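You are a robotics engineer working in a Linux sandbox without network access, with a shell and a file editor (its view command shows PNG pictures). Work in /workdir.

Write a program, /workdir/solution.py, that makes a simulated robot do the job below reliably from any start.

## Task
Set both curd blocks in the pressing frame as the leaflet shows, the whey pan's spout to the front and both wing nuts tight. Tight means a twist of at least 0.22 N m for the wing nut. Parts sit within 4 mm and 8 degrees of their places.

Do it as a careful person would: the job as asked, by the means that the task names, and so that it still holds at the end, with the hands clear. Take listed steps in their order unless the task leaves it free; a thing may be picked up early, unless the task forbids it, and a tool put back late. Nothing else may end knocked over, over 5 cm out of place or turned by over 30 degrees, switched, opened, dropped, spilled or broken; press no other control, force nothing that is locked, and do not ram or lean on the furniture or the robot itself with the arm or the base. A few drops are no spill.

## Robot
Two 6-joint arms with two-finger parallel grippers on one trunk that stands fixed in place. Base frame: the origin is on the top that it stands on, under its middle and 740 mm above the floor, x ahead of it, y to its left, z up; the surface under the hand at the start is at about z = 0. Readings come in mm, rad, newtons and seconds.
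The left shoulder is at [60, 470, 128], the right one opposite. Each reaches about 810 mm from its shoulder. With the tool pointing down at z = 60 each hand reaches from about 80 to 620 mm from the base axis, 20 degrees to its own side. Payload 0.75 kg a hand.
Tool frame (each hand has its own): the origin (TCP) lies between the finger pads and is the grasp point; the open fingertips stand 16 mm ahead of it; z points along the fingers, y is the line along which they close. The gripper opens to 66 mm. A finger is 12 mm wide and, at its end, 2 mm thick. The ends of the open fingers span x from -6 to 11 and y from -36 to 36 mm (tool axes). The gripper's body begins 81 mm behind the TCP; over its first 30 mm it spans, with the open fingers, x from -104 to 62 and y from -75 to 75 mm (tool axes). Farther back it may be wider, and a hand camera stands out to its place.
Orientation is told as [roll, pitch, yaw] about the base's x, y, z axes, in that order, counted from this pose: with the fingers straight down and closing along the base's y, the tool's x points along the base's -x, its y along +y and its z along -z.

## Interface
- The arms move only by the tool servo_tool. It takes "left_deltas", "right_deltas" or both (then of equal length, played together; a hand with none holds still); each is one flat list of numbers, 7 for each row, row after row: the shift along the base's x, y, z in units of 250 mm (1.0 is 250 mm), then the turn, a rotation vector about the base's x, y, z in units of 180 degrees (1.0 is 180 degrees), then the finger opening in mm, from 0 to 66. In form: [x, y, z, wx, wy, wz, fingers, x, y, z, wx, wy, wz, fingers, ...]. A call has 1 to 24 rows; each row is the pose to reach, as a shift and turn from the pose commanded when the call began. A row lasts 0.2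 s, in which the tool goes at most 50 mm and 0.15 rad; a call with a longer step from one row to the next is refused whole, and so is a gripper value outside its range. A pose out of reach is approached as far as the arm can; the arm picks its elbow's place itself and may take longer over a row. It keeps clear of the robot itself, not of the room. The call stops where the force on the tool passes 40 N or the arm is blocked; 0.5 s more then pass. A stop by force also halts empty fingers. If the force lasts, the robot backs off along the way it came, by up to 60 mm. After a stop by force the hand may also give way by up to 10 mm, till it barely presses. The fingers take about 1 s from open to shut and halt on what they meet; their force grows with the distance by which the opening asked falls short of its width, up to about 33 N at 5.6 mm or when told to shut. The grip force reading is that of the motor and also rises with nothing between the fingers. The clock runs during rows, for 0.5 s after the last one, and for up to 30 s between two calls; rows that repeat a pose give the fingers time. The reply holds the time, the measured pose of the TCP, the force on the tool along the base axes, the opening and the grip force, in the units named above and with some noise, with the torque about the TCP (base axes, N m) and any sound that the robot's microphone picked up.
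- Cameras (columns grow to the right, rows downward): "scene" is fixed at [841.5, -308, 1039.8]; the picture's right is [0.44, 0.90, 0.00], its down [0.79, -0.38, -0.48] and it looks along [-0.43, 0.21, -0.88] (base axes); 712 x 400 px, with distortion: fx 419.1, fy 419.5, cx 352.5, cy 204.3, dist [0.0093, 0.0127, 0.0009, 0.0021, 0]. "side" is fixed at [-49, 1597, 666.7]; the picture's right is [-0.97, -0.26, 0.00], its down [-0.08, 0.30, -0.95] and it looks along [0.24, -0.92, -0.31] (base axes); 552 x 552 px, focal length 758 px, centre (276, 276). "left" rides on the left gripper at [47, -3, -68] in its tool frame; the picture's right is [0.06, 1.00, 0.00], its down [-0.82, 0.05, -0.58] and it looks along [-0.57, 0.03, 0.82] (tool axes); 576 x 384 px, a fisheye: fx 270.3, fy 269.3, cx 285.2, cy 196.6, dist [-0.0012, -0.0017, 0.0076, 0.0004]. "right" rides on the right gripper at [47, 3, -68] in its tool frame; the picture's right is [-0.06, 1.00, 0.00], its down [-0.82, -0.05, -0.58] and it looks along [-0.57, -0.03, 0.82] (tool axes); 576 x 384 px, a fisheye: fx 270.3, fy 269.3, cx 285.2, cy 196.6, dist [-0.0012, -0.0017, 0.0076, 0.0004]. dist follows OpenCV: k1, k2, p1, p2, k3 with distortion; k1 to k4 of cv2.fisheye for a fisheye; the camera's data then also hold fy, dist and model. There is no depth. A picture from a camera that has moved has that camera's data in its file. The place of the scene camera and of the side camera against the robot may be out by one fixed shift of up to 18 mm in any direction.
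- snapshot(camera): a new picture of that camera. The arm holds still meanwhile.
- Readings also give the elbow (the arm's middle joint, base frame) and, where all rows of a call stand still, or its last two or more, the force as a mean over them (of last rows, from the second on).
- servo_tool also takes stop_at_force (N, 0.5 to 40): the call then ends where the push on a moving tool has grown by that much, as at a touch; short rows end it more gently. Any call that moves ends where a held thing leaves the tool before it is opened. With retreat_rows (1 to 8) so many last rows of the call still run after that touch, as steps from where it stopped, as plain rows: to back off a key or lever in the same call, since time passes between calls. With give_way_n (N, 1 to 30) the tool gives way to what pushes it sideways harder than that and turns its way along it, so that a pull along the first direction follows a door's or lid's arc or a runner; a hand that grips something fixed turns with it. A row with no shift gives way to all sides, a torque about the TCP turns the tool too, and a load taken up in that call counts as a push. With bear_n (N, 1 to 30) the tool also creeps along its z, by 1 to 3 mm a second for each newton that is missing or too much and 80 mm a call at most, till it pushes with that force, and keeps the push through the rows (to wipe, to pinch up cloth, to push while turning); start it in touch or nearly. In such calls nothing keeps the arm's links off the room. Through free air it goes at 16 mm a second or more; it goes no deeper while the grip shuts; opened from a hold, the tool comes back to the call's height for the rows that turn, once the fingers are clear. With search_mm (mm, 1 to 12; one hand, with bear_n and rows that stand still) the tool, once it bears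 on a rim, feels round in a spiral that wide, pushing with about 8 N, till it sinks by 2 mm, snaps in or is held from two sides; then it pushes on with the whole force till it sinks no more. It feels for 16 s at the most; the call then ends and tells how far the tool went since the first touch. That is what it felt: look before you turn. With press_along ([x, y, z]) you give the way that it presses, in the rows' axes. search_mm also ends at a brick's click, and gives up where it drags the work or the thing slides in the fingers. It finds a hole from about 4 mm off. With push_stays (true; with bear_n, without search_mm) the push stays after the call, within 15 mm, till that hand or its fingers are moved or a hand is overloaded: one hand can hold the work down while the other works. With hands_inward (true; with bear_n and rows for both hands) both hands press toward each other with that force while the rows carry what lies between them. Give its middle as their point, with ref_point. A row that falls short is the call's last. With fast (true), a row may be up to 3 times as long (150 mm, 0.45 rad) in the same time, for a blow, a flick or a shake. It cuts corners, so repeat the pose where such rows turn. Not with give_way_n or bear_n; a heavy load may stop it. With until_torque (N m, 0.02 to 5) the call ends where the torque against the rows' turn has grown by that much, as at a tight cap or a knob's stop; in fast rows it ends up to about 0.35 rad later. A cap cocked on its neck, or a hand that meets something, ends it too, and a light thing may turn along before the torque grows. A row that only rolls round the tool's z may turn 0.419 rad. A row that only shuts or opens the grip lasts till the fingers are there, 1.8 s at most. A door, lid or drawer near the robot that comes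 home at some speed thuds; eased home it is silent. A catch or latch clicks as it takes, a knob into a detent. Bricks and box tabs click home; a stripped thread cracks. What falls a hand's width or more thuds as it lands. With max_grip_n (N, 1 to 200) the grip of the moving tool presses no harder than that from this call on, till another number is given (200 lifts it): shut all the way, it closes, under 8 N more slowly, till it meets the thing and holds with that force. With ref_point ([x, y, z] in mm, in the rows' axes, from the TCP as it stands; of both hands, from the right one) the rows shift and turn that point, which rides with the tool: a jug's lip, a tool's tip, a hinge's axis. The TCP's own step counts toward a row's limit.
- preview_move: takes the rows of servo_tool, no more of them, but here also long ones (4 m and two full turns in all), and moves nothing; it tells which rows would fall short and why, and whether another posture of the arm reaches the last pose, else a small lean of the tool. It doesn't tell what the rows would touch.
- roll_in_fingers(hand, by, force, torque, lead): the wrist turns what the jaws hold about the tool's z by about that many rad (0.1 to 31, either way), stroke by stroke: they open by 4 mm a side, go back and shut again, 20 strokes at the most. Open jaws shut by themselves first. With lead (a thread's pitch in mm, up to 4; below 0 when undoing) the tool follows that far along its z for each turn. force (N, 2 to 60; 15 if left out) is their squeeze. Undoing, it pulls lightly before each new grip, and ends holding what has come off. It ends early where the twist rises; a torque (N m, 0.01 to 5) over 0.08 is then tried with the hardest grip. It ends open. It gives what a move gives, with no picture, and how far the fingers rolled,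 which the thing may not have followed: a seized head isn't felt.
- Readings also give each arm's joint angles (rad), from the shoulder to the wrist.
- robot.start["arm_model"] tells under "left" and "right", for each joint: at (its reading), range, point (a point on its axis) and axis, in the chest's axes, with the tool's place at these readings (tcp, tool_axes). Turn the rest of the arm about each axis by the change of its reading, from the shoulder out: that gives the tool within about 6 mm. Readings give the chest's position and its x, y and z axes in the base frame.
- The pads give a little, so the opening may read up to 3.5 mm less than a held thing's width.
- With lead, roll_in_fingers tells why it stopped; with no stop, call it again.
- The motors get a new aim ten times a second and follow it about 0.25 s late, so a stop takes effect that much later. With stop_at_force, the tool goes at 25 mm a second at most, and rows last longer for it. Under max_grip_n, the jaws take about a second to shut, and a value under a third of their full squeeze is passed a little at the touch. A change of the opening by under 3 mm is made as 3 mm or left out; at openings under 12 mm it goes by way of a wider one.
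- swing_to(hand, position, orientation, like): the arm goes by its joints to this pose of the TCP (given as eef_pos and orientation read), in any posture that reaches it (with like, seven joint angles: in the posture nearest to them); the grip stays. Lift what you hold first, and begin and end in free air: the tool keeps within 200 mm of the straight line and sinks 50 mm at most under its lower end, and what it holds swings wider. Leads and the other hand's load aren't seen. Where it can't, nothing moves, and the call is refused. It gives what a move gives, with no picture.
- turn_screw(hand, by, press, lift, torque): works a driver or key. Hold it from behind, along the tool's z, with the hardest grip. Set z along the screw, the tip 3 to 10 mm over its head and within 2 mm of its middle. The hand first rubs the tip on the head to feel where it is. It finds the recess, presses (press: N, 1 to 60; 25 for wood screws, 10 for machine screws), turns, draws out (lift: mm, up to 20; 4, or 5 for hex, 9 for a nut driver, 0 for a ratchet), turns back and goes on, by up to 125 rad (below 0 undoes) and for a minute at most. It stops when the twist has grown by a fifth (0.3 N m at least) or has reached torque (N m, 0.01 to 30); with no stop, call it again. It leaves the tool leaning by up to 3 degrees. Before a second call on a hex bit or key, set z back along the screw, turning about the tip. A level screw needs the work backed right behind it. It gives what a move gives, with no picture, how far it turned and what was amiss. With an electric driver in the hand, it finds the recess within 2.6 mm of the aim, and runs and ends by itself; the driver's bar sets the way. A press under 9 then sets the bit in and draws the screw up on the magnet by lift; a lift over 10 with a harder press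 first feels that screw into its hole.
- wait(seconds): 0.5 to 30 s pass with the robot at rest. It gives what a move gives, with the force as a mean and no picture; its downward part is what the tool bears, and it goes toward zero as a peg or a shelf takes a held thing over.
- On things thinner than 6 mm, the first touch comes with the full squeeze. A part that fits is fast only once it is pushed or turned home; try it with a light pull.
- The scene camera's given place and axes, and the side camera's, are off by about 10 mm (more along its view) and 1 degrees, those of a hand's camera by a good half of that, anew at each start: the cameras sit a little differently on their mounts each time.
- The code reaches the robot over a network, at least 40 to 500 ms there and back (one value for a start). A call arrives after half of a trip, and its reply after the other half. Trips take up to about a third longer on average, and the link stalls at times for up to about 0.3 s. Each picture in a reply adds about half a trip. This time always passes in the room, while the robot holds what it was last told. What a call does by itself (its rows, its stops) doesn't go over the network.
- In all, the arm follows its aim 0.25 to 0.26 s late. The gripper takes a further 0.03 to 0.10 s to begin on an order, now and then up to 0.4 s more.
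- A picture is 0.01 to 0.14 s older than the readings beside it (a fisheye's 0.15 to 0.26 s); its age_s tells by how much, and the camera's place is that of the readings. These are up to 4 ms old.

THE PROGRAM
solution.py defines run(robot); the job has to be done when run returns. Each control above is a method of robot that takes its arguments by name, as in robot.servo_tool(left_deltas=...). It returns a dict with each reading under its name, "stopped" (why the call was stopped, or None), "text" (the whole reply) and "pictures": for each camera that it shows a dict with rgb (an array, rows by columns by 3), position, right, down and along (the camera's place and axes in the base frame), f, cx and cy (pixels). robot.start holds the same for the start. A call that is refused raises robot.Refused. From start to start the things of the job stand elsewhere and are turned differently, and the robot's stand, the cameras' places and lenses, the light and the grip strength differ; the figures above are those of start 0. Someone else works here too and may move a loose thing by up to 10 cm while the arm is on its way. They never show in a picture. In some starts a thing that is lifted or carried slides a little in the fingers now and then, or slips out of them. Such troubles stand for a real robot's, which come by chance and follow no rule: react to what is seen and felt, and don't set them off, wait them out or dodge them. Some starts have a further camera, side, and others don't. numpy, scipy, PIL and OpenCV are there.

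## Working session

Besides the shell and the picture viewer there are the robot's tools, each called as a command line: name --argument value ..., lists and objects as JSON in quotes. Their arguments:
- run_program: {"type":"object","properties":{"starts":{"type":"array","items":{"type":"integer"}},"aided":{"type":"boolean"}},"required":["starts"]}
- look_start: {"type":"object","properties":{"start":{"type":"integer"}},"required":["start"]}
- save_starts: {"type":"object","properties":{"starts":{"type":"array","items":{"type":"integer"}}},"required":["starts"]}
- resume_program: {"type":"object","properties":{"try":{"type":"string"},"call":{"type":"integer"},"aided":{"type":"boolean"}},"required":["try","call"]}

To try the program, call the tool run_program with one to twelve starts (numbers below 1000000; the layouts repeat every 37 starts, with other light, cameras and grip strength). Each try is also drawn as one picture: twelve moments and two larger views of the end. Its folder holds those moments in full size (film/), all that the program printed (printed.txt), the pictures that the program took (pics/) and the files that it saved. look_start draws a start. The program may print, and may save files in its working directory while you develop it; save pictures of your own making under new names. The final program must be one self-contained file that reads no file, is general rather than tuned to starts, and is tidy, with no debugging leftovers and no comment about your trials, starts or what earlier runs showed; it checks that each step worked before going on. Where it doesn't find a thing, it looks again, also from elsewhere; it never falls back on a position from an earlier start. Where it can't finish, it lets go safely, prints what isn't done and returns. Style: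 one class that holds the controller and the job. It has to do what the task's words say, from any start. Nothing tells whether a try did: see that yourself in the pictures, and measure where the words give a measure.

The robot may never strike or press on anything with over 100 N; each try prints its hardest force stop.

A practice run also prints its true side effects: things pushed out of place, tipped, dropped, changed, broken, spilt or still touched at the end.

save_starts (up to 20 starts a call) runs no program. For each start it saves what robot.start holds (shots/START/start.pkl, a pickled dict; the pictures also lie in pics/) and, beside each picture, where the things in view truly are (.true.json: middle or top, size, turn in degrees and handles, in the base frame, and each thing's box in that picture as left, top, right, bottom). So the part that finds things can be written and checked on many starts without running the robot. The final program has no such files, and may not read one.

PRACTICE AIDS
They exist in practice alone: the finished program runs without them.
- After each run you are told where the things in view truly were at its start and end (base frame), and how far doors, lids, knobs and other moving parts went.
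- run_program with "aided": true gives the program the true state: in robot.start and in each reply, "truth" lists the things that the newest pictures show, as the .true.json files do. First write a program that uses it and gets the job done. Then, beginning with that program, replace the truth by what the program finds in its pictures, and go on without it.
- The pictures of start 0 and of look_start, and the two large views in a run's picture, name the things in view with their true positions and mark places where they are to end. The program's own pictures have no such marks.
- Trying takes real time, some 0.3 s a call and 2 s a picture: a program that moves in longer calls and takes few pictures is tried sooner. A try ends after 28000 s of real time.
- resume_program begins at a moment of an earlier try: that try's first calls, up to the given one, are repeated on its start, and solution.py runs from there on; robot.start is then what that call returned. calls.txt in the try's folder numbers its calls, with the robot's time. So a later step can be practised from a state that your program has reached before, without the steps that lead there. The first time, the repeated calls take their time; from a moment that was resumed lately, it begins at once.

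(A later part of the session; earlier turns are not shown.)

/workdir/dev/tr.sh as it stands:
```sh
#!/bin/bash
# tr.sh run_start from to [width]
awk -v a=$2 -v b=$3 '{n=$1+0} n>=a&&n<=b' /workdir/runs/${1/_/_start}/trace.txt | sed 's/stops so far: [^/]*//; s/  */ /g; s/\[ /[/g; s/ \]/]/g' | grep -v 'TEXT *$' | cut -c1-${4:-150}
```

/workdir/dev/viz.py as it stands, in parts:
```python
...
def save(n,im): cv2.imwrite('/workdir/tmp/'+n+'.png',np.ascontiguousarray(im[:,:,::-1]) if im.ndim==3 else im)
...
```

```bash
cd /workdir/dev; n=$(grep "TAKE bar" ../runs/038_start62/trace.txt | cut -d' ' -f1); ./tr.sh 038_62 $((n+9)) $((n+85)) 120 | cut -d'|' -f1 | grep look | cut -c1-75 | awk 'NR%2==1{a=$0;next}{print a " ## " $0}'; n=$(grep "TAKE guide" ../runs/038_start60/trace.txt | cut -d' ' -f1); ./tr.sh 038_60 $((n)) $((n+76)) 220 | grep look | cut -c1-170 | awk 'NR<8||NR%3==0'
```

```text
 334 look l bar sup 1.00 rel [140.3 256.8 -106.1] lean 0.1 yaw -1.2 inhand  ##  336 look l bar sup 0.99 rel [1.1 -0.1 92.2] lean 0.3 yaw 0.3 inhand [-0.8 
 340 look r bar sup 0.79 rel [-1.3 -0.1 47.9] lean 0.6 yaw -0.1 inhand [-0. ##  342 look r bar sup 0.79 rel [-0.6 -0.7 36.3] lean 0.4 yaw -0.1 inhand [-0.
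 344 look r bar sup 0.72 rel [-0.4 0.4 32.9] lean 0.3 yaw 0.0 inhand [-0.3  ##  346 look r bar sup 0.86 rel [0.7 -0.5 36.2] lean 0.2 yaw 0.1 inhand [-0.2 
 348 look r bar sup 0.80 rel [-1.2 -0.3 35.2] lean 0.3 yaw -0.2 inhand [-0. ##  350 look r bar sup 0.78 rel [0.4 0.5 35.4] lean 0.2 yaw 0.1 inhand [-0.1 0
 352 look r bar sup 0.81 rel [0.7 -0.6 34.4] lean 0.3 yaw 0.1 inhand [-0. 0 ##  354 look r bar sup 0.79 rel [0.4 -0.4 33.8] lean 0.1 yaw 0.1 inhand [0.1 0
 359 look r bar sup 0.89 rel [0.3 -0.1 24.8] lean 0.2 yaw -0.1 inhand [0. 0 ##  361 look r bar sup 0.90 rel [-1.4 -0. 21.9] lean 0.2 yaw -0.2 inhand [0. 0
 363 look r bar sup 0.87 rel [-0. 1.1 21.8] lean 0.3 yaw 0.1 inhand [0.1 0. ##  365 look r bar sup 0.89 rel [-0.7 -0.5 22.9] lean 0.2 yaw -0.2 inhand [0.1
 367 look r bar sup 0.91 rel [-0.2 -0.5 23.7] lean 0.2 yaw -0.0 inhand [0.2 ##  369 look r bar sup 0.92 rel [-0. -0.6 24.2] lean 0.3 yaw -0.1 inhand [0.2 
 371 look r bar sup 0.94 rel [-0.3 -0.8 23.5] lean 0.2 yaw -0.1 inhand [0.3 ##  373 look r bar sup 0.93 rel [-0.2 -0.3 23.5] lean 0.2 yaw -0.1 inhand [0.2
 378 look r bar sup 0.90 rel [-0.8 -0.9 15.5] lean 2.5 yaw -0.2 inhand [0.8 ##  382 look r bar sup 0.89 rel [-0.5 -0.7 13.8] lean 3.6 yaw -0.5 inhand [1.6
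 384 look r bar sup 0.87 rel [-1.6 -0.3 22.4] lean 0.2 yaw -0.1 inhand [1.7 ##  386 look r bar sup 0.88 rel [-1.4 0. 22.6] lean 0.1 yaw -0.2 inhand [1.7 1
 388 look r bar sup 0.89 rel [-1.5 -0. 22.6] lean 0.1 yaw -0.2 inhand [1.7  ##  390 look r bar sup 0.90 rel [-1.4 -0.1 22.4] lean 0.1 yaw -0.3 inhand [1.7
 392 look r bar sup 0.90 rel [-1.3 0.1 22.3] lean 0.1 yaw -0.2 inhand [1.6  ##  394 look r bar sup 0.89 rel [-1.4 0. 22.4] lean 0.1 yaw -0.3 inhand [1.6 1
 396 look r bar sup 0.89 rel [-1.4 -0.1 22.4] lean 0.1 yaw -0.3 inhand [1.7 ##  401 look r bar sup 0.92 rel [-0.9 -0.4 13.9] lean 2.2 yaw -0.2 inhand [1.8
 405 look r bar sup 0.94 rel [0.5 0.2 12.6] lean 0.5 yaw 0.0 inhand [1.5 0. ##  409 look l bar sup 0.85 rel [0.8 -0.7 0.2] lean 0.0 yaw 0.0 
 49 look l pan sup 0.81 rel [0.8 -0.4 -0.4] lean 0.2 yaw -0.0 | fr95 pa81 ba93 mo97 cu65 cu0 nu86
 52 look l guide sup 0.97 rel [34.3 286. -23.9] lean 0.2 yaw 1.4 | fr97 pa85 ba100 gu97 pa100
 54 look l guide sup 0.98 rel [34.8 286.2 -23.9] lean 0.2 yaw 1.4 | fr90 ba100 gu98
 58 look l guide sup 0.97 rel [35.6 287. 4.1] lean 0.2 yaw 1.6 inhand [-0.4 0.1 -1.2] [0.3 -0.5 0.2] | fr87 ba100 gu97
 62 look l guide sup 0.96 rel [1.1 -11.4 270.8] lean 21.5 yaw -7.6 inhand [-0.4 0.1 -1.2] [0.2 -0.7 0.2] | fr98 pa93 ba94 gu96 mo97 mo81 cu100 cu96 fo100 sp94 nu89
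 64 look l guide sup 0.96 rel [-0.2 0.2 27.7] lean 0.2 yaw -0.3 inhand [-0.3 0.1 -1.1] [0.2 -0.6 0.2] | fr99 pa80 gu96 mo99 mo100 cu95
 66 look l guide sup 0.93 rel [-1.4 -0.6 18.6] lean 0.1 yaw -0.2 inhand [-0.3 0.1 -1.1] [0.2 -0.6 0.2] | fr100 pa83 gu93 mo100 mo100 cu100
 70 look l guide sup 0.94 rel [-1.2 -0.9 11.2] lean 6.2 yaw 0.1 inhand [1.4 -0.6 0.5] [2. 5.5 0.9] | fr99 pa89 gu94 mo100 mo95 cu94
 76 look l guide sup 0.94 rel [-1.4 -0.2 15.8] lean 0.5 yaw 0.1 inhand [1.3 -0.4 0.9] [1.7 5.7 0.3] | fr98 pa86 gu94 mo99 mo100 cu95
 82 look l guide sup 0.90 rel [-1.5 -0.2 10.8] lean 2.5 yaw 0.1 inhand [3. -0.1 2.4] [0.4 12. 0.1] | fr99 pa84 ba100 gu90 mo100 mo100 cu85
 88 look l guide sup 0.96 rel [0.6 0.7 17.5] lean 0.3 yaw 0.1 inhand [3.1 -0. 2.3] [0.4 12. 0.2] | fr99 pa83 ba100 gu96 mo100 mo100 cu82
 94 look l guide sup 0.93 rel [-2.9 -1.1 19.3] lean 0.1 yaw 0.0 inhand [2.4 -0.4 2.1] [1.3 10.4 0.9] | fr99 pa88 ba100 gu93 mo100 mo100 cu89
 100 look l guide sup 0.80 rel [-1.9 -0.7 12.4] lean 0.4 yaw 0.2 inhand [2.5 -0.4 2.1] [1.2 10.3 0.7] | fr99 pa86 ba100 gu80 mo100 mo100 cu90
 106 look l guide sup 0.96 rel [-2.1 2.6 17.6] lean 0.3 yaw 0.0 inhand [3.5 -0.3 3.1] [1. 14. 0.7] | fr98 pa82 ba100 gu96 mo100 mo100 cu88
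 112 look l guide sup 0.95 rel [-1.6 2.1 16.9] lean 0.4 yaw 0.1 inhand [3.5 -0.3 3.1] [0.9 14.1 0.6] | fr99 pa84 ba100 gu95 mo100 mo100 cu87
 118 look l guide sup 0.92 rel [-0.1 1.5 10.2] lean 2.5 yaw 0.4 inhand [3.4 0.5 3.3] [-1.4 14.2 -0.2] | fr99 pa85 ba100 gu92 mo100 mo100 cu91
```

```bash
cd /workdir; python -c "
from PIL import Image
a=Image.open('start0/pics/000_scene.png');a=a.resize((a.width*2,a.height*2),Image.LANCZOS);a.save('tmp/s0.png')"; ls tmp/*leaf* 2>/dev/null; ls tmp | head -60
```

```text
tmp/leaf.pkl
a.png
b.png
ba.pkl
colours.txt
frames.pkl
ims.pkl
lab.pkl
lay0.png
lay20.png
leaf.pkl
look.png
look_a.png
mounts.pkl
near.pkl
s0.png
sheet0.png
sheet18.png
sheet27.png
sheet36.png
sheet9.png
src_v1
src_v2
src_v3
src_v4
src_v5
t40.txt
```

View /workdir/tmp/s0.png

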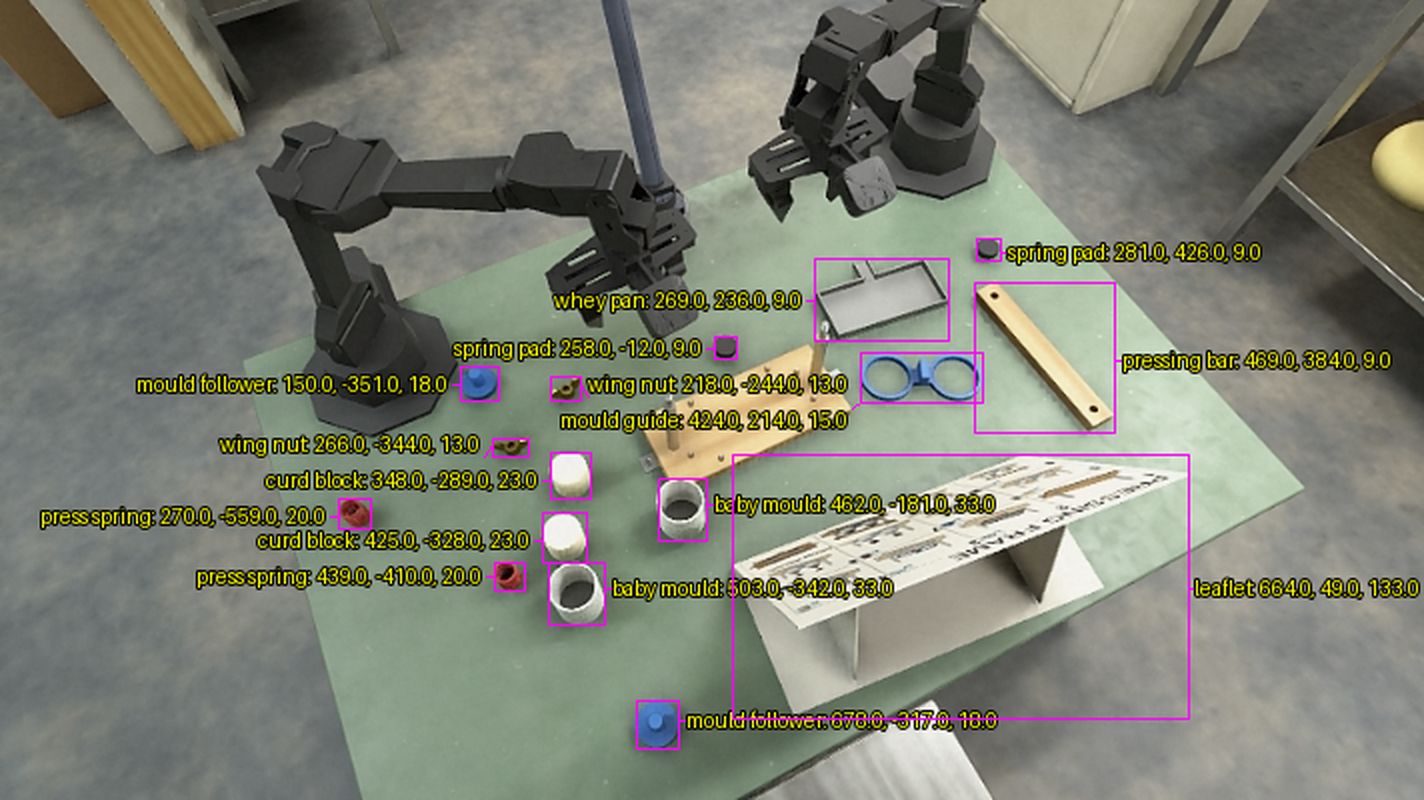

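```bash
cd /workdir; ls; ls src dev | head -120; wc -l src/*.py; cat dev/build.py
```

```text
dev
pics
runs
shots
solution.py
src
start0
tmp
dev:
armerr.py
ba.py
base.py
build.py
common.py
e1.py
edit.py
ex1.py
ex10.py
ex11.py
ex12.py
ex13.py
ex14.py
ex2.py
ex3.py
ex4.py
ex5.py
ex6.py
ex7.py
ex8.py
ex9.py
fing.py
fit0.py
fr.py
frames.json
fric.py
geo.py
gmm.py
kin0.py
lab.py
lay.py
look.py
rec.py
rp.py
sheet.py
sol.py
t1.py
t10.py
t11.py
t12.py
t13.py
t14.py
t15.py
t16.py
t17.py
t18.py
t19.py
t2.py
t20.py
t21.py
t22.py
t23.py
t24.py
t25.py
t26.py
t27.py
t28.py
t29.py
t3.py
t30.py
t31.py
t32.py
t33.py
t34.py
t35.py
t36.py
t37.py
t38.py
t39.py
t4.py
t40.py
t41.py
t42.py
t43.py
t44.py
t45.py
t46.py
t47.py
t48.py
t49.py
t5.py
t50.py
t51.py
t52.py
t53.py
t54.py
t55.py
t56.py
t57.py
t58.py
t59.py
t6.py
t60.py
t61.py
t62.py
t63.py
t64.py
t65.py
t7.py
t8.py
t9.py
tile.py
tr.sh
up1.py
up2.py
viz.py

src:
1_helpers.py
2_models.py
3_sight.py
4_motion.py
5_plan.py
6_skills.py
7_nuts.py
8_job.py
9_run.py
   257 src/1_helpers.py
   365 src/2_models.py
   561 src/3_sight.py
   129 src/4_motion.py
   195 src/5_plan.py
   282 src/6_skills.py
    77 src/7_nuts.py
   133 src/8_job.py
     4 src/9_run.py
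  2003 total
# python build.py            -> dev/sol.py
# python build.py final      -> solution.py (clean)
# python build.py rec ex5 [more] [@run:call]  -> solution.py with hooks (and a checkpoint to resume from)
import glob,sys,pickle,base64,zlib
src=''.join(open(f).read() for f in sorted(glob.glob('/workdir/src/[0-9]_*.py')))
open('/workdir/dev/sol.py','w').write(src)
if len(sys.argv)>1:
    extra=''
    for a in sys.argv[1:]:
        if a[0]=='@':
            run,call=a[1:].split(':');pts=pickle.load(open(glob.glob(f'/workdir/runs/{run}*/notes.pkl')[0],'rb'))[1]
            extra+='\nRESUME=(%d,%r)\n'%(int(call),base64.b64encode(zlib.compress(pts[int(call)])))
        elif a!='final': extra+='\n\n'+open('/workdir/dev/'+a+'.py').read()
    open('/workdir/solution.py','w').write(src+extra)
```

```bash
cd /workdir; cp -r src dev/tmp/src_v6 2>/dev/null || cp -r src tmp/src_v6; cat src/1_helpers.py src/2_models.py
```

```text
"""Sets two curd blocks in the cheese pressing frame, as its leaflet shows.

The hand cameras match the outlines of the parts against solid models. One Kalman filter
holds the poses of all parts together with the errors of the arms and of the camera mounts.
Each part is taken with a grip planned against those models, lined up over its seat by sight,
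lowered, let go and checked. Lengths are in mm, angles in rad.
"""
import contextlib
import itertools
from types import SimpleNamespace as Record

import cv2
import numpy as np
from scipy.spatial import ConvexHull
from scipy.spatial.transform import Rotation

# ---------------------------------------------------------------- rigid motions

X_AXIS, Y_AXIS, Z_AXIS = np.eye(3)


def pose(position=(0, 0, 0), rotation=np.eye(3)):
    result = np.eye(4)
    result[:3, :3], result[:3, 3] = rotation, position
    return result


def shift(x=0.0, y=0.0, z=0.0):
    return pose((x, y, z))


def turn(axis, angle=1.0):
    return pose(rotation=cv2.Rodrigues(np.asarray(axis, float) * angle)[0])


def inverse(frame):
    return pose(-frame[:3, 3] @ frame[:3, :3], frame[:3, :3].T)


def carry(frame, points):
    return points @ frame[:3, :3].T + frame[:3, 3]


def nudged(frame, change):
    """The frame shifted by change[:3] and turned about its own origin by change[3:]."""
    return pose(frame[:3, 3] + change[:3], turn(change[3:])[:3, :3] @ frame[:3, :3])


def difference(goal, frame):
    """The change that nudges frame onto goal."""
    spin = Rotation.from_matrix(goal[:3, :3] @ frame[:3, :3].T).as_rotvec()
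    return np.r_[goal[:3, 3] - frame[:3, 3], spin]


def steps_between(start, goal, distance, angle):
    """Poses along the straight way from start to goal, at most so far apart."""
    change = difference(goal, start)
    count = int(max(np.linalg.norm(change[:3]) / distance, np.linalg.norm(change[3:]) / angle)) + 1
    return [nudged(start, change * (k + 1) / count) for k in range(count)]


def cross_matrix(v):
    return np.array([[0, -v[2], v[1]], [v[2], 0, -v[0]], [-v[1], v[0], 0]])


def unit(v):
    return v / (np.linalg.norm(v, axis=-1, keepdims=True) + 1e-12)


def heading(frame):
    return np.arctan2(frame[1, 0] - frame[0, 1], frame[0, 0] + frame[1, 1])


def lean(frame):
    return np.arccos(np.clip(frame[2, 2], -1, 1))


def wrapped(angle, period=2 * np.pi):
    return (angle + period / 2) % period - period / 2


# ---------------------------------------------------------------- solids

TABLE, WOOD, STEEL, BLUE, WHITE, CREAM, RED, BLACK, BRASS, SHINY, OTHER = range(11)


def bounded(points, **fields):
    middle = (points.min(0) + points.max(0)) / 2
    size = np.linalg.norm(points - middle, axis=1).max()
    return Record(points=points, middle=middle, size=size, **fields)


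def hull(points, material):
    """A convex solid, with its faces as planes and its edges with the two faces at each."""
    points = np.array(points, float)
    shell = ConvexHull(points)
    ends, faces = [], []
    for i, neighbours in enumerate(shell.neighbors):
        for corner, j in enumerate(neighbours):
            if j > i and shell.equations[i, :3] @ shell.equations[j, :3] < 0.9999:
                ends.append(points[np.delete(shell.simplices[i], corner)])
                faces.append(shell.equations[[i, j]])
    return bounded(points, material=material, radius=None, ends=np.array(ends),
                   faces=np.array(faces), planes=np.unique(shell.equations.round(6), axis=0))


def box(xs, ys, zs, material, bevel=0.0):
    corners = np.array(list(itertools.product(xs, ys, zs)), float)
    inward = np.sign(corners.mean(0) - corners) * bevel
    return hull(np.vstack([corners + inward * keep for keep in 1 - np.eye(3)]), material)


def tube(radius, zs, material, bore=0.0, at=(0, 0)):
    """An upright cylinder, hollow if it has a bore."""
    angles = np.arange(12) * np.pi / 6
    rim = at + radius * np.c_[np.cos(angles), np.sin(angles)]
    points = np.vstack([np.c_[rim, np.full(12, z)] for z in zs])
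    return bounded(points, material=material, radius=radius, bore=bore, zs=zs,
                   at=np.array(at, float))


def chamfered(radius, zs, material, bevel, at=(0, 0)):
    return [tube(radius, (zs[0] + bevel, zs[1] - bevel), material, at=at),
            tube(radius - bevel, zs, material, at=at)]


def shape(solids, ragged=0.0, distinct=np.inf, **fields):
    """A body of several solids, whose upper and lower edges may be uneven by ragged. Its outline
    stands out against the background up to the height distinct."""
    points = np.vstack([solid.points for solid in solids])
    return bounded(points, solids=solids, ragged=ragged, distinct=distinct, **fields)


def circle_span(radius, start, rays):
    a, b = (rays[:, :2] ** 2).sum(1) + 1e-12, rays[:, :2] @ start
    square = b * b - a * (start @ start - radius ** 2)
    root = np.sqrt(np.maximum(square, 0))
    return np.where(square > 0, (-b - root) / a, 1e9), np.where(square > 0, (root - b) / a, -1e9)


def ray_span(solid, eye, rays):
    """Where each ray enters and leaves the solid; it misses if it leaves first."""
    if solid.radius is None:
        slope = rays @ solid.planes[:, :3].T + 1e-12
        reach = -(solid.planes[:, :3] @ eye + solid.planes[:, 3]) / slope
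        return np.where(slope < 0, reach, -1e9).max(1), np.where(slope > 0, reach, 1e9).min(1)
    caps = (np.array(solid.zs)[:, None] - eye[2]) / (rays[:, 2] + 1e-12)
    enter, leave = circle_span(solid.radius, eye[:2] - solid.at, rays)
    enter, leave = np.maximum(enter, caps.min(0)), np.minimum(leave, caps.max(0))
    if solid.bore:
        near, far = circle_span(solid.bore, eye[:2] - solid.at, rays)
        enter = np.where((near <= enter) & (enter <= far), far, enter)
    return enter, leave


def aimed_at(ball, eye, rays):
    way = ball.middle - eye
    square = way @ way - ball.size ** 2
    return np.nonzero(rays @ way > (np.sqrt(square) if square > 0 else -1e9))[0]


def cast(eye, rays, bodies):
    """For each ray the material that it meets first, and which of the (shape, pose) bodies."""
    depth = eye[2] / np.maximum(-rays[:, 2], 1e-6)
    material, owner = np.full(len(rays), TABLE), np.full(len(rays), -1)
    for number, (form, frame) in enumerate(bodies):
        start, ways = carry(inverse(frame), eye), rays @ frame[:3, :3]
        near = aimed_at(form, start, ways)
        ways = ways[near]
        for solid in form.solids if len(near) else ():
            some = aimed_at(solid, start, ways)
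            if len(some):
                enter, leave = ray_span(solid, start, ways[some])
                hit = (0 < enter) & (enter < leave) & (enter < depth[near[some]])
                which = near[some[hit]]
                depth[which], material[which], owner[which] = enter[hit], solid.material, number
    return material, owner


def silhouette(solid, eye, spacing):
    """Points on the solid's outline as seen from eye, with tangents and outward directions."""
    pieces, lines = [], []
    if solid.radius is None:
        front = solid.faces[..., :3] @ eye + solid.faces[..., 3] > 0
        edge = front[:, 0] != front[:, 1]
        lines = list(zip(solid.ends[edge], solid.faces[edge, :, :3].sum(1)))
    else:
        for radius, sign in ((solid.radius, 1), (solid.bore, -1))[:2 if solid.bore else 1]:
            angles = np.linspace(0, 2 * np.pi, max(8, int(6.3 * radius / spacing)), False)
            out = np.c_[np.cos(angles), np.sin(angles), 0 * angles]
            for z, cap in zip(solid.zs, (-Z_AXIS, Z_AXIS)):
                points = np.r_[solid.at, z] + radius * out
                edge = (sign * ((eye - points) * out).sum(1) > 0) != ((eye - points) @ cap > 0)
                along = out[edge][:, [1, 0, 2]] * (-1, 1, 0)
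                pieces.append(np.c_[points[edge], along, sign * out[edge] + cap])
        way = eye[:2] - solid.at
        for side in (-1, 1) if np.hypot(*way) > solid.radius else ():
            angle = np.arctan2(way[1], way[0]) + side * np.arccos(solid.radius / np.hypot(*way))
            out = np.array([np.cos(angle), np.sin(angle), 0])
            lines.append((np.array([(*solid.at, z) for z in solid.zs]) + solid.radius * out, out))
    for (first, last), out in lines:
        length = np.linalg.norm(last - first)
        count = int(length / spacing + 0.6)
        piece = np.empty((count, 9))
        piece[:, :3] = first + (last - first) * (np.arange(count)[:, None] + 0.5) / max(count, 1)
        piece[:, 3:6], piece[:, 6:] = (last - first) / length, out
        pieces.append(piece)
    return np.vstack(pieces + [np.empty((0, 9))])


def solid_distance(solid, points):
    """How far the points are outside the solid; a little too small beside its corners."""
    if solid.radius is None:
        return (points @ solid.planes[:, :3].T + solid.planes[:, 3]).max(1)
    radial = np.hypot(points[:, 0] - solid.at[0], points[:, 1] - solid.at[1])
    side = np.maximum(radial - solid.radius, solid.bore - radial if solid.bore else -1e9)
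    return np.maximum(side, np.maximum(solid.zs[0] - points[:, 2], points[:, 2] - solid.zs[1]))


def obstacles(bodies):
    """The solids of the (shape, pose) bodies, each with the box that holds it."""
    parts = [(solid, frame) for form, frame in bodies for solid in form.solids]
    corners = [carry(frame, solid.points) for solid, frame in parts]
    return Record(parts=[(solid, inverse(frame)) for solid, frame in parts],
                  low=np.array([points.min(0) for points in corners]) - 2,
                  high=np.array([points.max(0) for points in corners]) + 2)


def clearance(points, around, enough):
    """The least distance of the points from the obstacles around, at most enough."""
    planes = np.ascontiguousarray(points.T)
    gaps = np.maximum(around.low - planes.max(1), planes.min(1) - around.high).max(1)
    for index in np.argsort(gaps):
        if gaps[index] >= enough:
            break
        low, high = around.low[index, :, None], around.high[index, :, None]
        near = np.maximum(low - planes, planes - high).max(0) < enough
        if near.any():
            solid, view = around.parts[index]
            enough = min(enough, solid_distance(solid, carry(view, points[near])).min())
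    return enough


def skin(solids, spacing):
    """Points spread over the surfaces of the solids."""
    points = []
    for solid in solids:
        low, high = solid.points.min(0), solid.points.max(0)
        axes = [np.linspace(a, b, int((b - a) / spacing) + 2) for a, b in zip(low, high)]
        grid = np.stack(np.meshgrid(*axes), -1).reshape(-1, 3)
        depth = solid_distance(solid, grid)
        points += [grid[(depth < 0.01) & (depth > -spacing * 0.7)], solid.points]
        for first, last in solid.ends if solid.radius is None else ():
            points.append(np.linspace(first, last, int(np.linalg.norm(last - first) / spacing) + 2))
    return np.unique(np.vstack(points).round(1), axis=0)


# ---------------------------------------------------------------- the things on the table

SIDES = (-1, 1)
STUD_Y, SHOULDER_Z, BAR_TOP, STUD_TOP = 108.0, 136.5, 154.5, 167.0
RING_Y = 48.0
WING = ((9, 2.5), (18.5, 7), (25, 17.7), (23, 24.5), (15, 25), (8, 13))

# Each part has its origin under its middle, with y along its length. Its outline repeats after
# a turn by period, which is 0 for round parts.
SHAPES = {
    'frame': shape(
        [box((-60, 60), (-135, 135), (0, 20), WOOD, 2)]
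        + [tube(radius, zs, SHINY, at=(0, side * STUD_Y)) for side in SIDES
           for radius, zs in ((8, (20, SHOULDER_Z)), (4.9, (SHOULDER_Z, STUD_TOP - 1.5)),
                              (4.2, (STUD_TOP - 1.5, STUD_TOP)))]
        + [tube(3, (20, 29), SHINY, at=(a * x, b * y))
           for x, y in ((46, 60), (24, 94)) for a in SIDES for b in SIDES],
        count=1, period=np.pi),
    'leaflet': shape(
        [box((-93, 96), (-210, 210), (0, 3), WHITE),
         hull([(x, side * 210, z) for side in SIDES
               for x, z in ((-96, 2), (-93, 0), (93, 265), (96, 263))], WHITE),
         hull([(x, side * 130, z) for side in SIDES
               for x, z in ((-90, 0), (85, 245), (85, 0))], OTHER)],
        distinct=70, count=1, period=2 * np.pi),
    'pan': shape(
        [box((-39, 39), (-87, 87), (0, 4), STEEL), box((39, 41), (-89, 89), (0, 18), STEEL),
         box((-75, -39), (-9, 9), (0, 2), STEEL)]
        + [box(xs, (side * y0, side * y1), (0, top), STEEL) for side in SIDES
           for xs, y0, y1, top in (((-39, 39), 87, 89, 18), ((-41, -39), 9, 89, 18),
                                   ((-75, -41), 9, 11, 11))],
        count=1, period=2 * np.pi),
    'bar': shape(
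        [box((-18, 18), (-128, 128), (0, 18), WOOD, 1)]
        + [tube(6, (-0.05, 18.05), OTHER, at=(0, side * STUD_Y)) for side in SIDES],
        count=1, period=np.pi),
    'guide': shape(
        [tube(37, (0, 9), BLUE, 31, (0, side * RING_Y)) for side in SIDES]
        + [box((-12, 12), (-16, 16), (0, 9), BLUE), box((-15, 15), (-5.3, 5.3), (9, 30), BLUE)],
        count=1, period=np.pi),
    'mould': shape([tube(29.5, (0, 66), WHITE, 27), tube(27, (0, 4), WHITE)], count=2, period=0),
    'curd': shape(chamfered(24.5, (0, 46), CREAM, 2), count=2, period=0),
    'follower': shape([tube(25, (0, 12), BLUE)] + chamfered(9.5, (9, 36), BLUE, 1),
                      count=2, period=0),
    'spring': shape([tube(14, (4, 37.5), RED, 11)], ragged=2.0, count=2, period=0),
    'pad': shape([tube(17, (8, 18), BLACK), tube(10, (0, 8), BLACK)], count=2, period=0),
    'nut': shape(
        [tube(radius, (0, top), BRASS, 5.5) for radius, top in ((9, 13.5), (10, 6.8), (11.1, 1.5))]
        + [hull([(x, side * y, z) for x in (-2.4, 2.4) for y, z in WING], BRASS) for side in SIDES],
        count=2, period=np.pi),
}
TABLE_TOP = ((-40, -650), (780, 650))

# How each part is handled. A grip is a point of the part, the direction along which the fingers
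# close, counted from its y, and its width there. Rims are the heights over its place at which the
# part may catch on its way down, with so much play to the side. It is let go at the height drop.
ACROSS = np.pi / 2
HANDLING = {kind: Record(grips=grips, force=force, sag=sag, rims=rims, drop=drop, play=play)
            for kind, grips, force, sag, rims, drop, play in (
    ('pan', [((40, 0, 11), side * ACROSS, 2) for side in SIDES], 200, 0.010, [9], 0, 2),
    ('guide', [((0, 0, 19), 0, 10.6), ((0, 0, 19), ACROSS, 30)], 20, 0.001, [14], 0, 2),
    ('mould', [((0, 0, 50), 0, 59)], 12, 0.001, [9], 0, 1.5),
    ('curd', [((0, 0, 42), 0, 49)], 4, 0.003, [62], 31, 2.5),
    ('follower', [((0, 0, 29), 0, 19)], 15, 0.001, [16], 1.5, 2),
    ('spring', [((0, 0, 28), 0, 28)], 12, 0.001, [24], 2, 1.5),
    ('pad', [((0, 0, 13), 0, 34)], 12, 0.001, [8], 1, 1),
    ('bar', [((0, 0, 10), ACROSS, 36)], 200, 0.004, [30.5, 19], 1, 1),
    ('nut', [((0, 0, 10), ACROSS + side * np.pi / 8, 18.6) for side in SIDES]
     + [((0, 17, 17), side * ACROSS, 4.8) for side in SIDES]
     + [((0, 0, 18), 0, 49)], 25, 0.001, [3], -1.2, 1.3))}
SKINS = {kind: skin(SHAPES[kind].solids, 8) for kind in HANDLING}
SOLES = {kind: points[points[:, 2] < points[:, 2].min() + 2] * (1, 1, 0)
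         for kind, points in SKINS.items()}

# For parts that can topple: the angles about their y at which they then rest, and the height
# and the width at which they are gripped along their y to be stood up again.
TOPPLING = {kind: Record(rests=np.radians(rests), height=height, width=width)
            for kind, rests, height, width in (
    ('mould', [90], 33, 59), ('curd', [90], 23, 49), ('follower', [123], 6, 50),
    ('spring', [90], 20, 28), ('pad', [49, 90, 180], 13, 34), ('nut', [100], 19, 49))}


def on_table(spots):
    return np.all((spots > TABLE_TOP[0]) & (spots < TABLE_TOP[1]), -1)


def squeezed_curd(opening):
    """A curd block as it looks between fingers that are so far apart."""
    angles = np.arange(32) * np.pi / 16
    oval = np.c_[np.cos(angles), np.sin(angles) * min((opening + 1) / 49, 1)]
    rims = [np.c_[radius * oval, np.full(32, z)]
            for radius, z in ((22.5, 0), (24.5, 2), (24.5, 44), (22.5, 46))]
    return shape([hull(np.vstack(rims), CREAM)], period=0)


def resting(kind, angle):
    """The pose of a part that lies on the table at this angle, its middle over the origin."""
    frame = turn(Y_AXIS, angle) @ shift(*-SHAPES[kind].middle)
    return shift(z=-carry(frame, SHAPES[kind].points)[:, 2].min()) @ frame


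def raised(angle):
    """The angle at which a toppled part is put down next: upright, or a quarter turn nearer."""
    return angle - np.sign(angle) * ACROSS if abs(angle) > 1.66 else 0.0


def toppled(frame):
    return lean(frame) > 0.4


# ---------------------------------------------------------------- the robot

SHOULDERS = {'left': (60, 470, 128), 'right': (60, -470, 128)}
JOINT_SIGNS = {'left': (-1, 1, 1, -1, 1, -1), 'right': (1, 1, 1, 1, 1, 1)}
LINKS = ((0, 0, 0), (0, 0, 0), (59.55, 0, 300), (0, 0, 300), (0, 0, 0), (0, 0, 0))
JOINT_AXES = (Z_AXIS, Y_AXIS, Y_AXIS, Z_AXIS, Y_AXIS, Z_AXIS)
WRIST_TO_TOOL = 199.8
JOINT_RANGE = np.array([(-2.6, 2.6), (-1.7, 1.2), (0.42, 3.0), (-1.3, 1.3), (0.35, 2.16),
                        (-3.0, 3.0)])
DOWNWARD = turn(Y_AXIS, np.pi)
FULL_OPENING = 66.0
FIXTURES = shape([tube(40, (0, 80), OTHER, at=(20, 0)), tube(22, (80, 900), OTHER, at=(20, 0))]
                 + [tube(radius, (0, top), OTHER, at=SHOULDERS[side][:2]) for side in SHOULDERS
                    for radius, top in ((100, 12), (65, 170))])
# The robot refuses to bring a hand nearer than this to the foot of its arm.
NO_GO = {side: tube(115, (0, 88), OTHER, at=SHOULDERS[side][:2]) for side in SHOULDERS}

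# The fingers, with y counted outward from the gripping face, and the rest of the hand.
FINGER_SECTIONS = ((16, -1, 9.2, 0, 1.5), (-30, -16.6, 18.2, 4, 20.7), (-50, -25, 26, 5, 30))
FINGERS = {side: shape(
    [hull([(x, side * y, z) for z, x0, x1, y0, y1 in FINGER_SECTIONS
           for x in (x0, x1) for y in (y0, y1)], OTHER),
     box((-26, 28), (side * 1, side * 32), (-76, -44), OTHER, 4)]) for side in SIDES}
FINGER_EDGES = (((-0.8, -0.2, 15.6), (9.2, 0, 16), 1, 8),
                ((-0.8, -0.2, 15.6), (-16.6, 3.96, -30), -1, 24),
                ((9.2, 0.28, 16), (15.5, 14.6, -16.2), 1, 18))
PALM = shape([box(*spans, OTHER) for spans in (
    ((-112, -55), (-27, 27), (-145, -98)), ((-55, -30), (-20, 20), (-142, -120)),
    ((-30, 30), (-20, 20), (-145, -75)), ((-24, 24), (-77, 77), (-103, -74)),
    ((30, 70), (-14, 14), (-102, -70)), ((-36, 36), (-36, 36), (-236, -145)))])
FINGER_SKINS = {side: skin(FINGERS[side].solids, 7) for side in SIDES}
PALM_SKIN = skin(PALM.solids, 14)
LIMB = shape([box((-28, 28), (-32, 32), (-300, 0), OTHER)])
FOREARM_SKIN = skin(LIMB.solids, 28)
PAD_MIDDLE = np.array([3.5, 0, 10])
LONGEST_REACH = 596.0

# A joint turns only once its motor's aim leads it by its sag, plus or minus its friction. These
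# are the first guesses of both, the doubt about them, and the scatter from move to move.
LEADS = np.array([(0, 3), (-19, 16), (-6, 7), (0, 1.7), (0, 3.8), (0, 2)]) * 1e-3
LEAD_DOUBT = np.array([(0.5, 1.2), (7, 5), (3, 2), (0.5, 0.7), (1.5, 1.5), (0.5, 0.7)]) * 1e-3
LEAD_SCATTER = np.array([2, 3, 4, 2.5, 4, 3]) * 1e-3


def finger_points(opening):
    return np.vstack([FINGER_SKINS[side] + (0, side * opening / 2, 0) for side in SIDES])


def ways_to_hold(kind):
    """Poses of the tool in the part's axes, leaning about the line along which it closes."""
    grips, own = [], obstacles([(SHAPES[kind], np.eye(4))])
    for number, (point, angle, width) in enumerate(HANDLING[kind].grips):
        opening = min(width + 15, FULL_OPENING)
        hand = np.vstack([PALM_SKIN, finger_points(opening)])
        for tilt in np.radians(np.arange(-48, 49, 8)):
            tool = (shift(*point) @ turn(Z_AXIS, angle) @ turn(Y_AXIS, tilt) @ DOWNWARD
                    @ shift(*-PAD_MIDDLE))
            for rise in range(5):
                if clearance(carry(shift(z=rise) @ tool, hand), own, 2) > 0.9:
                    grips.append(Record(tool=shift(z=rise) @ tool, width=width, opening=opening,
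                                        axial=not tilt and number < 2, give=5 * (kind == 'curd'),
                                        cost=0.6 * abs(tilt) + 1.2 * tilt ** 2 + 0.1 * number))
                    break
    return sorted(grips, key=lambda grip: grip.cost)


def ways_to_right(kind):
    """Poses of the tool in the axes of a toppled part, from all round its y."""
    width, point = TOPPLING[kind].width, shift(z=TOPPLING[kind].height)
    return [Record(tool=point @ turn(Y_AXIS, tilt) @ DOWNWARD @ shift(*-PAD_MIDDLE - back * Z_AXIS),
                   width=width, opening=min(width + 15, FULL_OPENING), cost=0.1 * back,
                   give=5 * (kind == 'curd'))
            for back in (0, 2, 5) for tilt in np.radians(np.arange(-180, 180, 9))]


GRIPS = {kind: ways_to_hold(kind) for kind in HANDLING}
RIGHTING_GRIPS = {kind: ways_to_right(kind) for kind in TOPPLING}


def chain(side, joints):
    """The frame of each link, and last that of the tool."""
    frames = [pose(SHOULDERS[side])]
    for link, axis, angle in zip(LINKS, JOINT_AXES, joints):
        frames.append(frames[-1] @ pose(link) @ turn(axis, angle))
    return frames[1:] + [frames[-1] @ shift(z=WRIST_TO_TOOL)]


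def joint_twists(frames):
    """What a turn of each joint does to the tool, as columns (motion at the origin, turn)."""
    axes = np.array([frame[:3, :3] @ axis for frame, axis in zip(frames, JOINT_AXES)])
    return np.c_[np.cross([frame[:3, 3] for frame in frames[:6]], axes), axes].T


def solve_joints(side, tool):
    """The joint angles for a pose of the tool, with the arm stretched if it is out of reach."""
    wrist = tool[:3, 3] - WRIST_TO_TOOL * tool[:3, 2] - SHOULDERS[side]
    upper, fore = np.hypot(LINKS[2][0], LINKS[2][2]), LINKS[3][2]
    kink, waist = np.arctan2(LINKS[2][0], LINKS[2][2]), np.arctan2(wrist[1], wrist[0])
    bend = np.arccos(np.clip((wrist @ wrist - upper ** 2 - fore ** 2) / (2 * upper * fore), -1, 1))
    pitch = (np.arctan2(np.hypot(wrist[0], wrist[1]), wrist[2])
             - np.arctan2(fore * np.sin(bend), upper + fore * np.cos(bend)))
    rest = (turn(Z_AXIS, waist) @ turn(Y_AXIS, pitch + bend)).T @ tool
    return np.array([waist, pitch - kink, bend + kink, np.arctan2(rest[1, 2], rest[0, 2]),
                     lean(rest), np.arctan2(rest[2, 1], -rest[2, 0])])


def joint_loads(side, joints):
    """For each joint the factors on its sag and on its friction in this posture."""
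    reach = np.linalg.norm(chain(side, joints)[4][:2, 3] - SHOULDERS[side][:2])
    factors = np.ones((6, 2))
    factors[1] = (reach - 60) / 340, (reach + 120) / 520
    return factors


def reachable(side, frame, grip=np.eye(4)):
    """The frame, leaning outward if the arm cannot otherwise have its tool at this grip on it."""
    for _ in range(6):
        tool = frame @ grip
        wrist = tool[:3, 3] - WRIST_TO_TOOL * tool[:3, 2] - SHOULDERS[side]
        angle = max((np.linalg.norm(wrist) - LONGEST_REACH) / WRIST_TO_TOOL,
                    solve_joints(side, tool)[4] - 2.08)
        if angle < 0.001:
            break
        frame = nudged(frame, np.r_[0, 0, 0, unit(np.cross(tool[:3, 2], wrist)) * min(angle, 0.3)])
    return frame


def nearest_posture(side, frame, grip=np.eye(4)):
    joints = solve_joints(side, reachable(side, frame, grip) @ grip)
    return np.clip(joints, JOINT_RANGE[:, 0] + 0.05, JOINT_RANGE[:, 1] - 0.05)


def within_range(joints, margin=0.0):
    return bool(np.all((joints > JOINT_RANGE[:, 0] + margin)
                       & (joints < JOINT_RANGE[:, 1] - margin)))


# ---------------------------------------------------------------- pictures

# Material and weight, then mean and spread of log brightness, log red/green and log blue/green,
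# all counted from the colour of the table.
COLOURS = (
    (TABLE, .65, (-.1, 0, 0), (.2, .026, .03)),
    (TABLE, .25, (.12, .03, .03), (.15, .028, .03)),
    (TABLE, .1, (-.6, -.02, -.03), (.3, .035, .045)),
    (WOOD, .2, (-.6, .33, -.35), (.28, .04, .07)),
    (WOOD, .45, (.14, .29, -.2), (.2, .035, .05)),
    (WOOD, .35, (.3, .23, -.13), (.15, .055, .045)),
    (STEEL, .25, (-.6, .09, .08), (.35, .035, .04)),
    (STEEL, .75, (.08, .1, .115), (.22, .025, .027)),
    (BLUE, .6, (-.38, -.39, .62), (.3, .09, .07)),
    (BLUE, .4, (-.07, -.23, .5), (.22, .09, .08)),
    (WHITE, .2, (-.35, .11, .08), (.3, .028, .035)),
    (WHITE, .8, (.3, .11, .1), (.19, .028, .035)),
    (CREAM, .45, (.2, .14, -.04), (.25, .028, .04)),
    (CREAM, .55, (.56, .11, .11), (.14, .03, .065)),
    (RED, .7, (-.6, .97, .04), (.25, .12, .06)),
    (RED, .3, (-.45, .7, .06), (.2, .17, .06)),
    (BLACK, .4, (-1.1, .11, .12), (.35, .045, .05)),
    (BLACK, .6, (-.4, .12, .14), (.24, .026, .028)),
    (BRASS, .5, (-.97, .28, -.99), (.33, .07, .22)),
    (BRASS, .5, (-.24, .23, -.53), (.3, .065, .2)),
    (SHINY, 1, (-.35, .1, .05), (.55, .07, .1)),
)
ANY_COLOUR = 3.0
IMAGE_CIRCLE = 281
CELL = 4


def project(lens, points):
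    """The fisheye's pixels for points in the camera's axes."""
    radial = np.hypot(points[..., 0], points[..., 1]) + 1e-9
    angle = np.arctan2(radial, points[..., 2])
    square = np.minimum(angle ** 2, 2.0)
    scale = angle * (1 + square * np.polyval(lens['dist'][3::-1], square)) / radial
    return points[..., :2] * scale[..., None] * (lens['f'], lens['fy']) + (lens['cx'], lens['cy'])


def pixel_rays(lens, pixels):
    focal = np.array([lens['f'], lens['fy']])
    plane = (pixels - (lens['cx'], lens['cy'])) / focal
    for _ in range(3):
        angle = np.linalg.norm(plane, axis=-1, keepdims=True) + 1e-9
        rays = np.concatenate([plane * np.sin(angle) / angle, np.cos(angle)], -1)
        plane = plane + (pixels - project(lens, rays)) / focal
    return rays


def camera_frame(picture):
    left, _, right = np.linalg.svd(np.array([picture[k] for k in ('right', 'down', 'along')]).T)
    return pose(picture['position'], left @ right)


def colour_features(rgb):
    logs = np.log(cv2.GaussianBlur(rgb.astype(np.float32), (0, 0), 0.7) + 4)
    return np.dstack([logs.mean(2), logs[..., 0] - logs[..., 1], logs[..., 2] - logs[..., 1]])


def likelihoods(features):
    """For each material how likely each pixel's colour is."""
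    result = np.zeros((OTHER + 1,) + features.shape[:2], np.float32)
    planes = np.ascontiguousarray(np.moveaxis(features, 2, 0), np.float32)
    for material, weight, mean, spread in COLOURS:
        square = sum(np.square((plane - m) / s) for plane, m, s in zip(planes, mean, spread))
        result[material] += float(weight / np.prod(spread)) / np.square(np.square(1 + square / 5))
    result[OTHER] = ANY_COLOUR
    return result


def contrast(shot, first, second, pixels):
    """From 1 where the pixels show the first material to -1 where they show the second."""
    column, row = np.rint(np.moveaxis(pixels, -1, 0)).astype(int)
    height, width = shot.image.shape[:2]
    row, column = np.clip(row, 0, height - 1), np.clip(column, 0, width - 1)
    first, second = shot.likely[first, row, column], shot.likely[second, row, column]
    return (first - second) / (first + second + ANY_COLOUR)


def in_view(shot, pixels):
    """Which pixels lie in the picture and are not covered by the fingers."""
    column, row = (np.moveaxis(pixels, -1, 0) // CELL).astype(int)
    height, width = shot.open.shape
    return shot.open[np.clip(row, 0, height - 1), np.clip(column, 0, width - 1)]


def sharp_edges(shot, pixels, normals, by_hue):
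    """How far along each normal the nearest steep change of colour lies, to a part of a pixel.
    Where by_hue is set, changes between shades of grey do not count."""
    steps = np.arange(-3.5, 3.6, 0.5)
    where = (pixels[:, None] + normals[:, None] * steps[:, None]).astype(np.float32)
    colours = cv2.remap(shot.image, where, None, cv2.INTER_LINEAR, borderMode=cv2.BORDER_REPLICATE)
    change = colours[:, 11] - colours[:, 3]
    change = unit(change - np.outer(change @ shot.grey * by_hue, shot.grey))
    slope = ((colours[:, 2:] - colours[:, :-2]) * change[:, None]).sum(2)
    peak = slope[:, 3:10].argmax(1) + 3
    window = peak[:, None] + np.arange(-3, 4)
    slope = np.take_along_axis(slope, window, 1)
    weight = np.maximum(slope - 0.5 * slope[:, 3:4], 0) + 1e-6
    return (weight * steps[window + 1]).sum(1) / weight.sum(1)


def match_edges(shot, outline, reach):
    """Seeks, along each normal of the outline, the step from its inner to its outer material."""
    steps = np.arange(-reach - 3, reach + 4)
    where = outline.pixels[:, None] + outline.normals[:, None] * steps[:, None]
    sign = contrast(shot, outline.inner[:, None], outline.outer[:, None], where)
    band = sign[:, :-2] + sign[:, 1:-1] + sign[:, 2:]
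    score, steps = (band[:, :-4] - band[:, 4:]) / 6, steps[3:-3]
    best = (score * np.exp(-0.25 * (steps / reach) ** 2)).argmax(1)
    outline.score = score[np.arange(len(best)), best]
    rough = outline.pixels + outline.normals * steps[best, None]
    pair = np.sort([outline.inner, outline.outer], 0)
    by_hue = (pair[0] < STEEL) & (pair[1] == STEEL) | (pair[0] == BLUE) & (pair[1] == WHITE)
    fine = sharp_edges(shot, rough, outline.normals, by_hue)
    outline.found = rough + outline.normals * fine[:, None]
```

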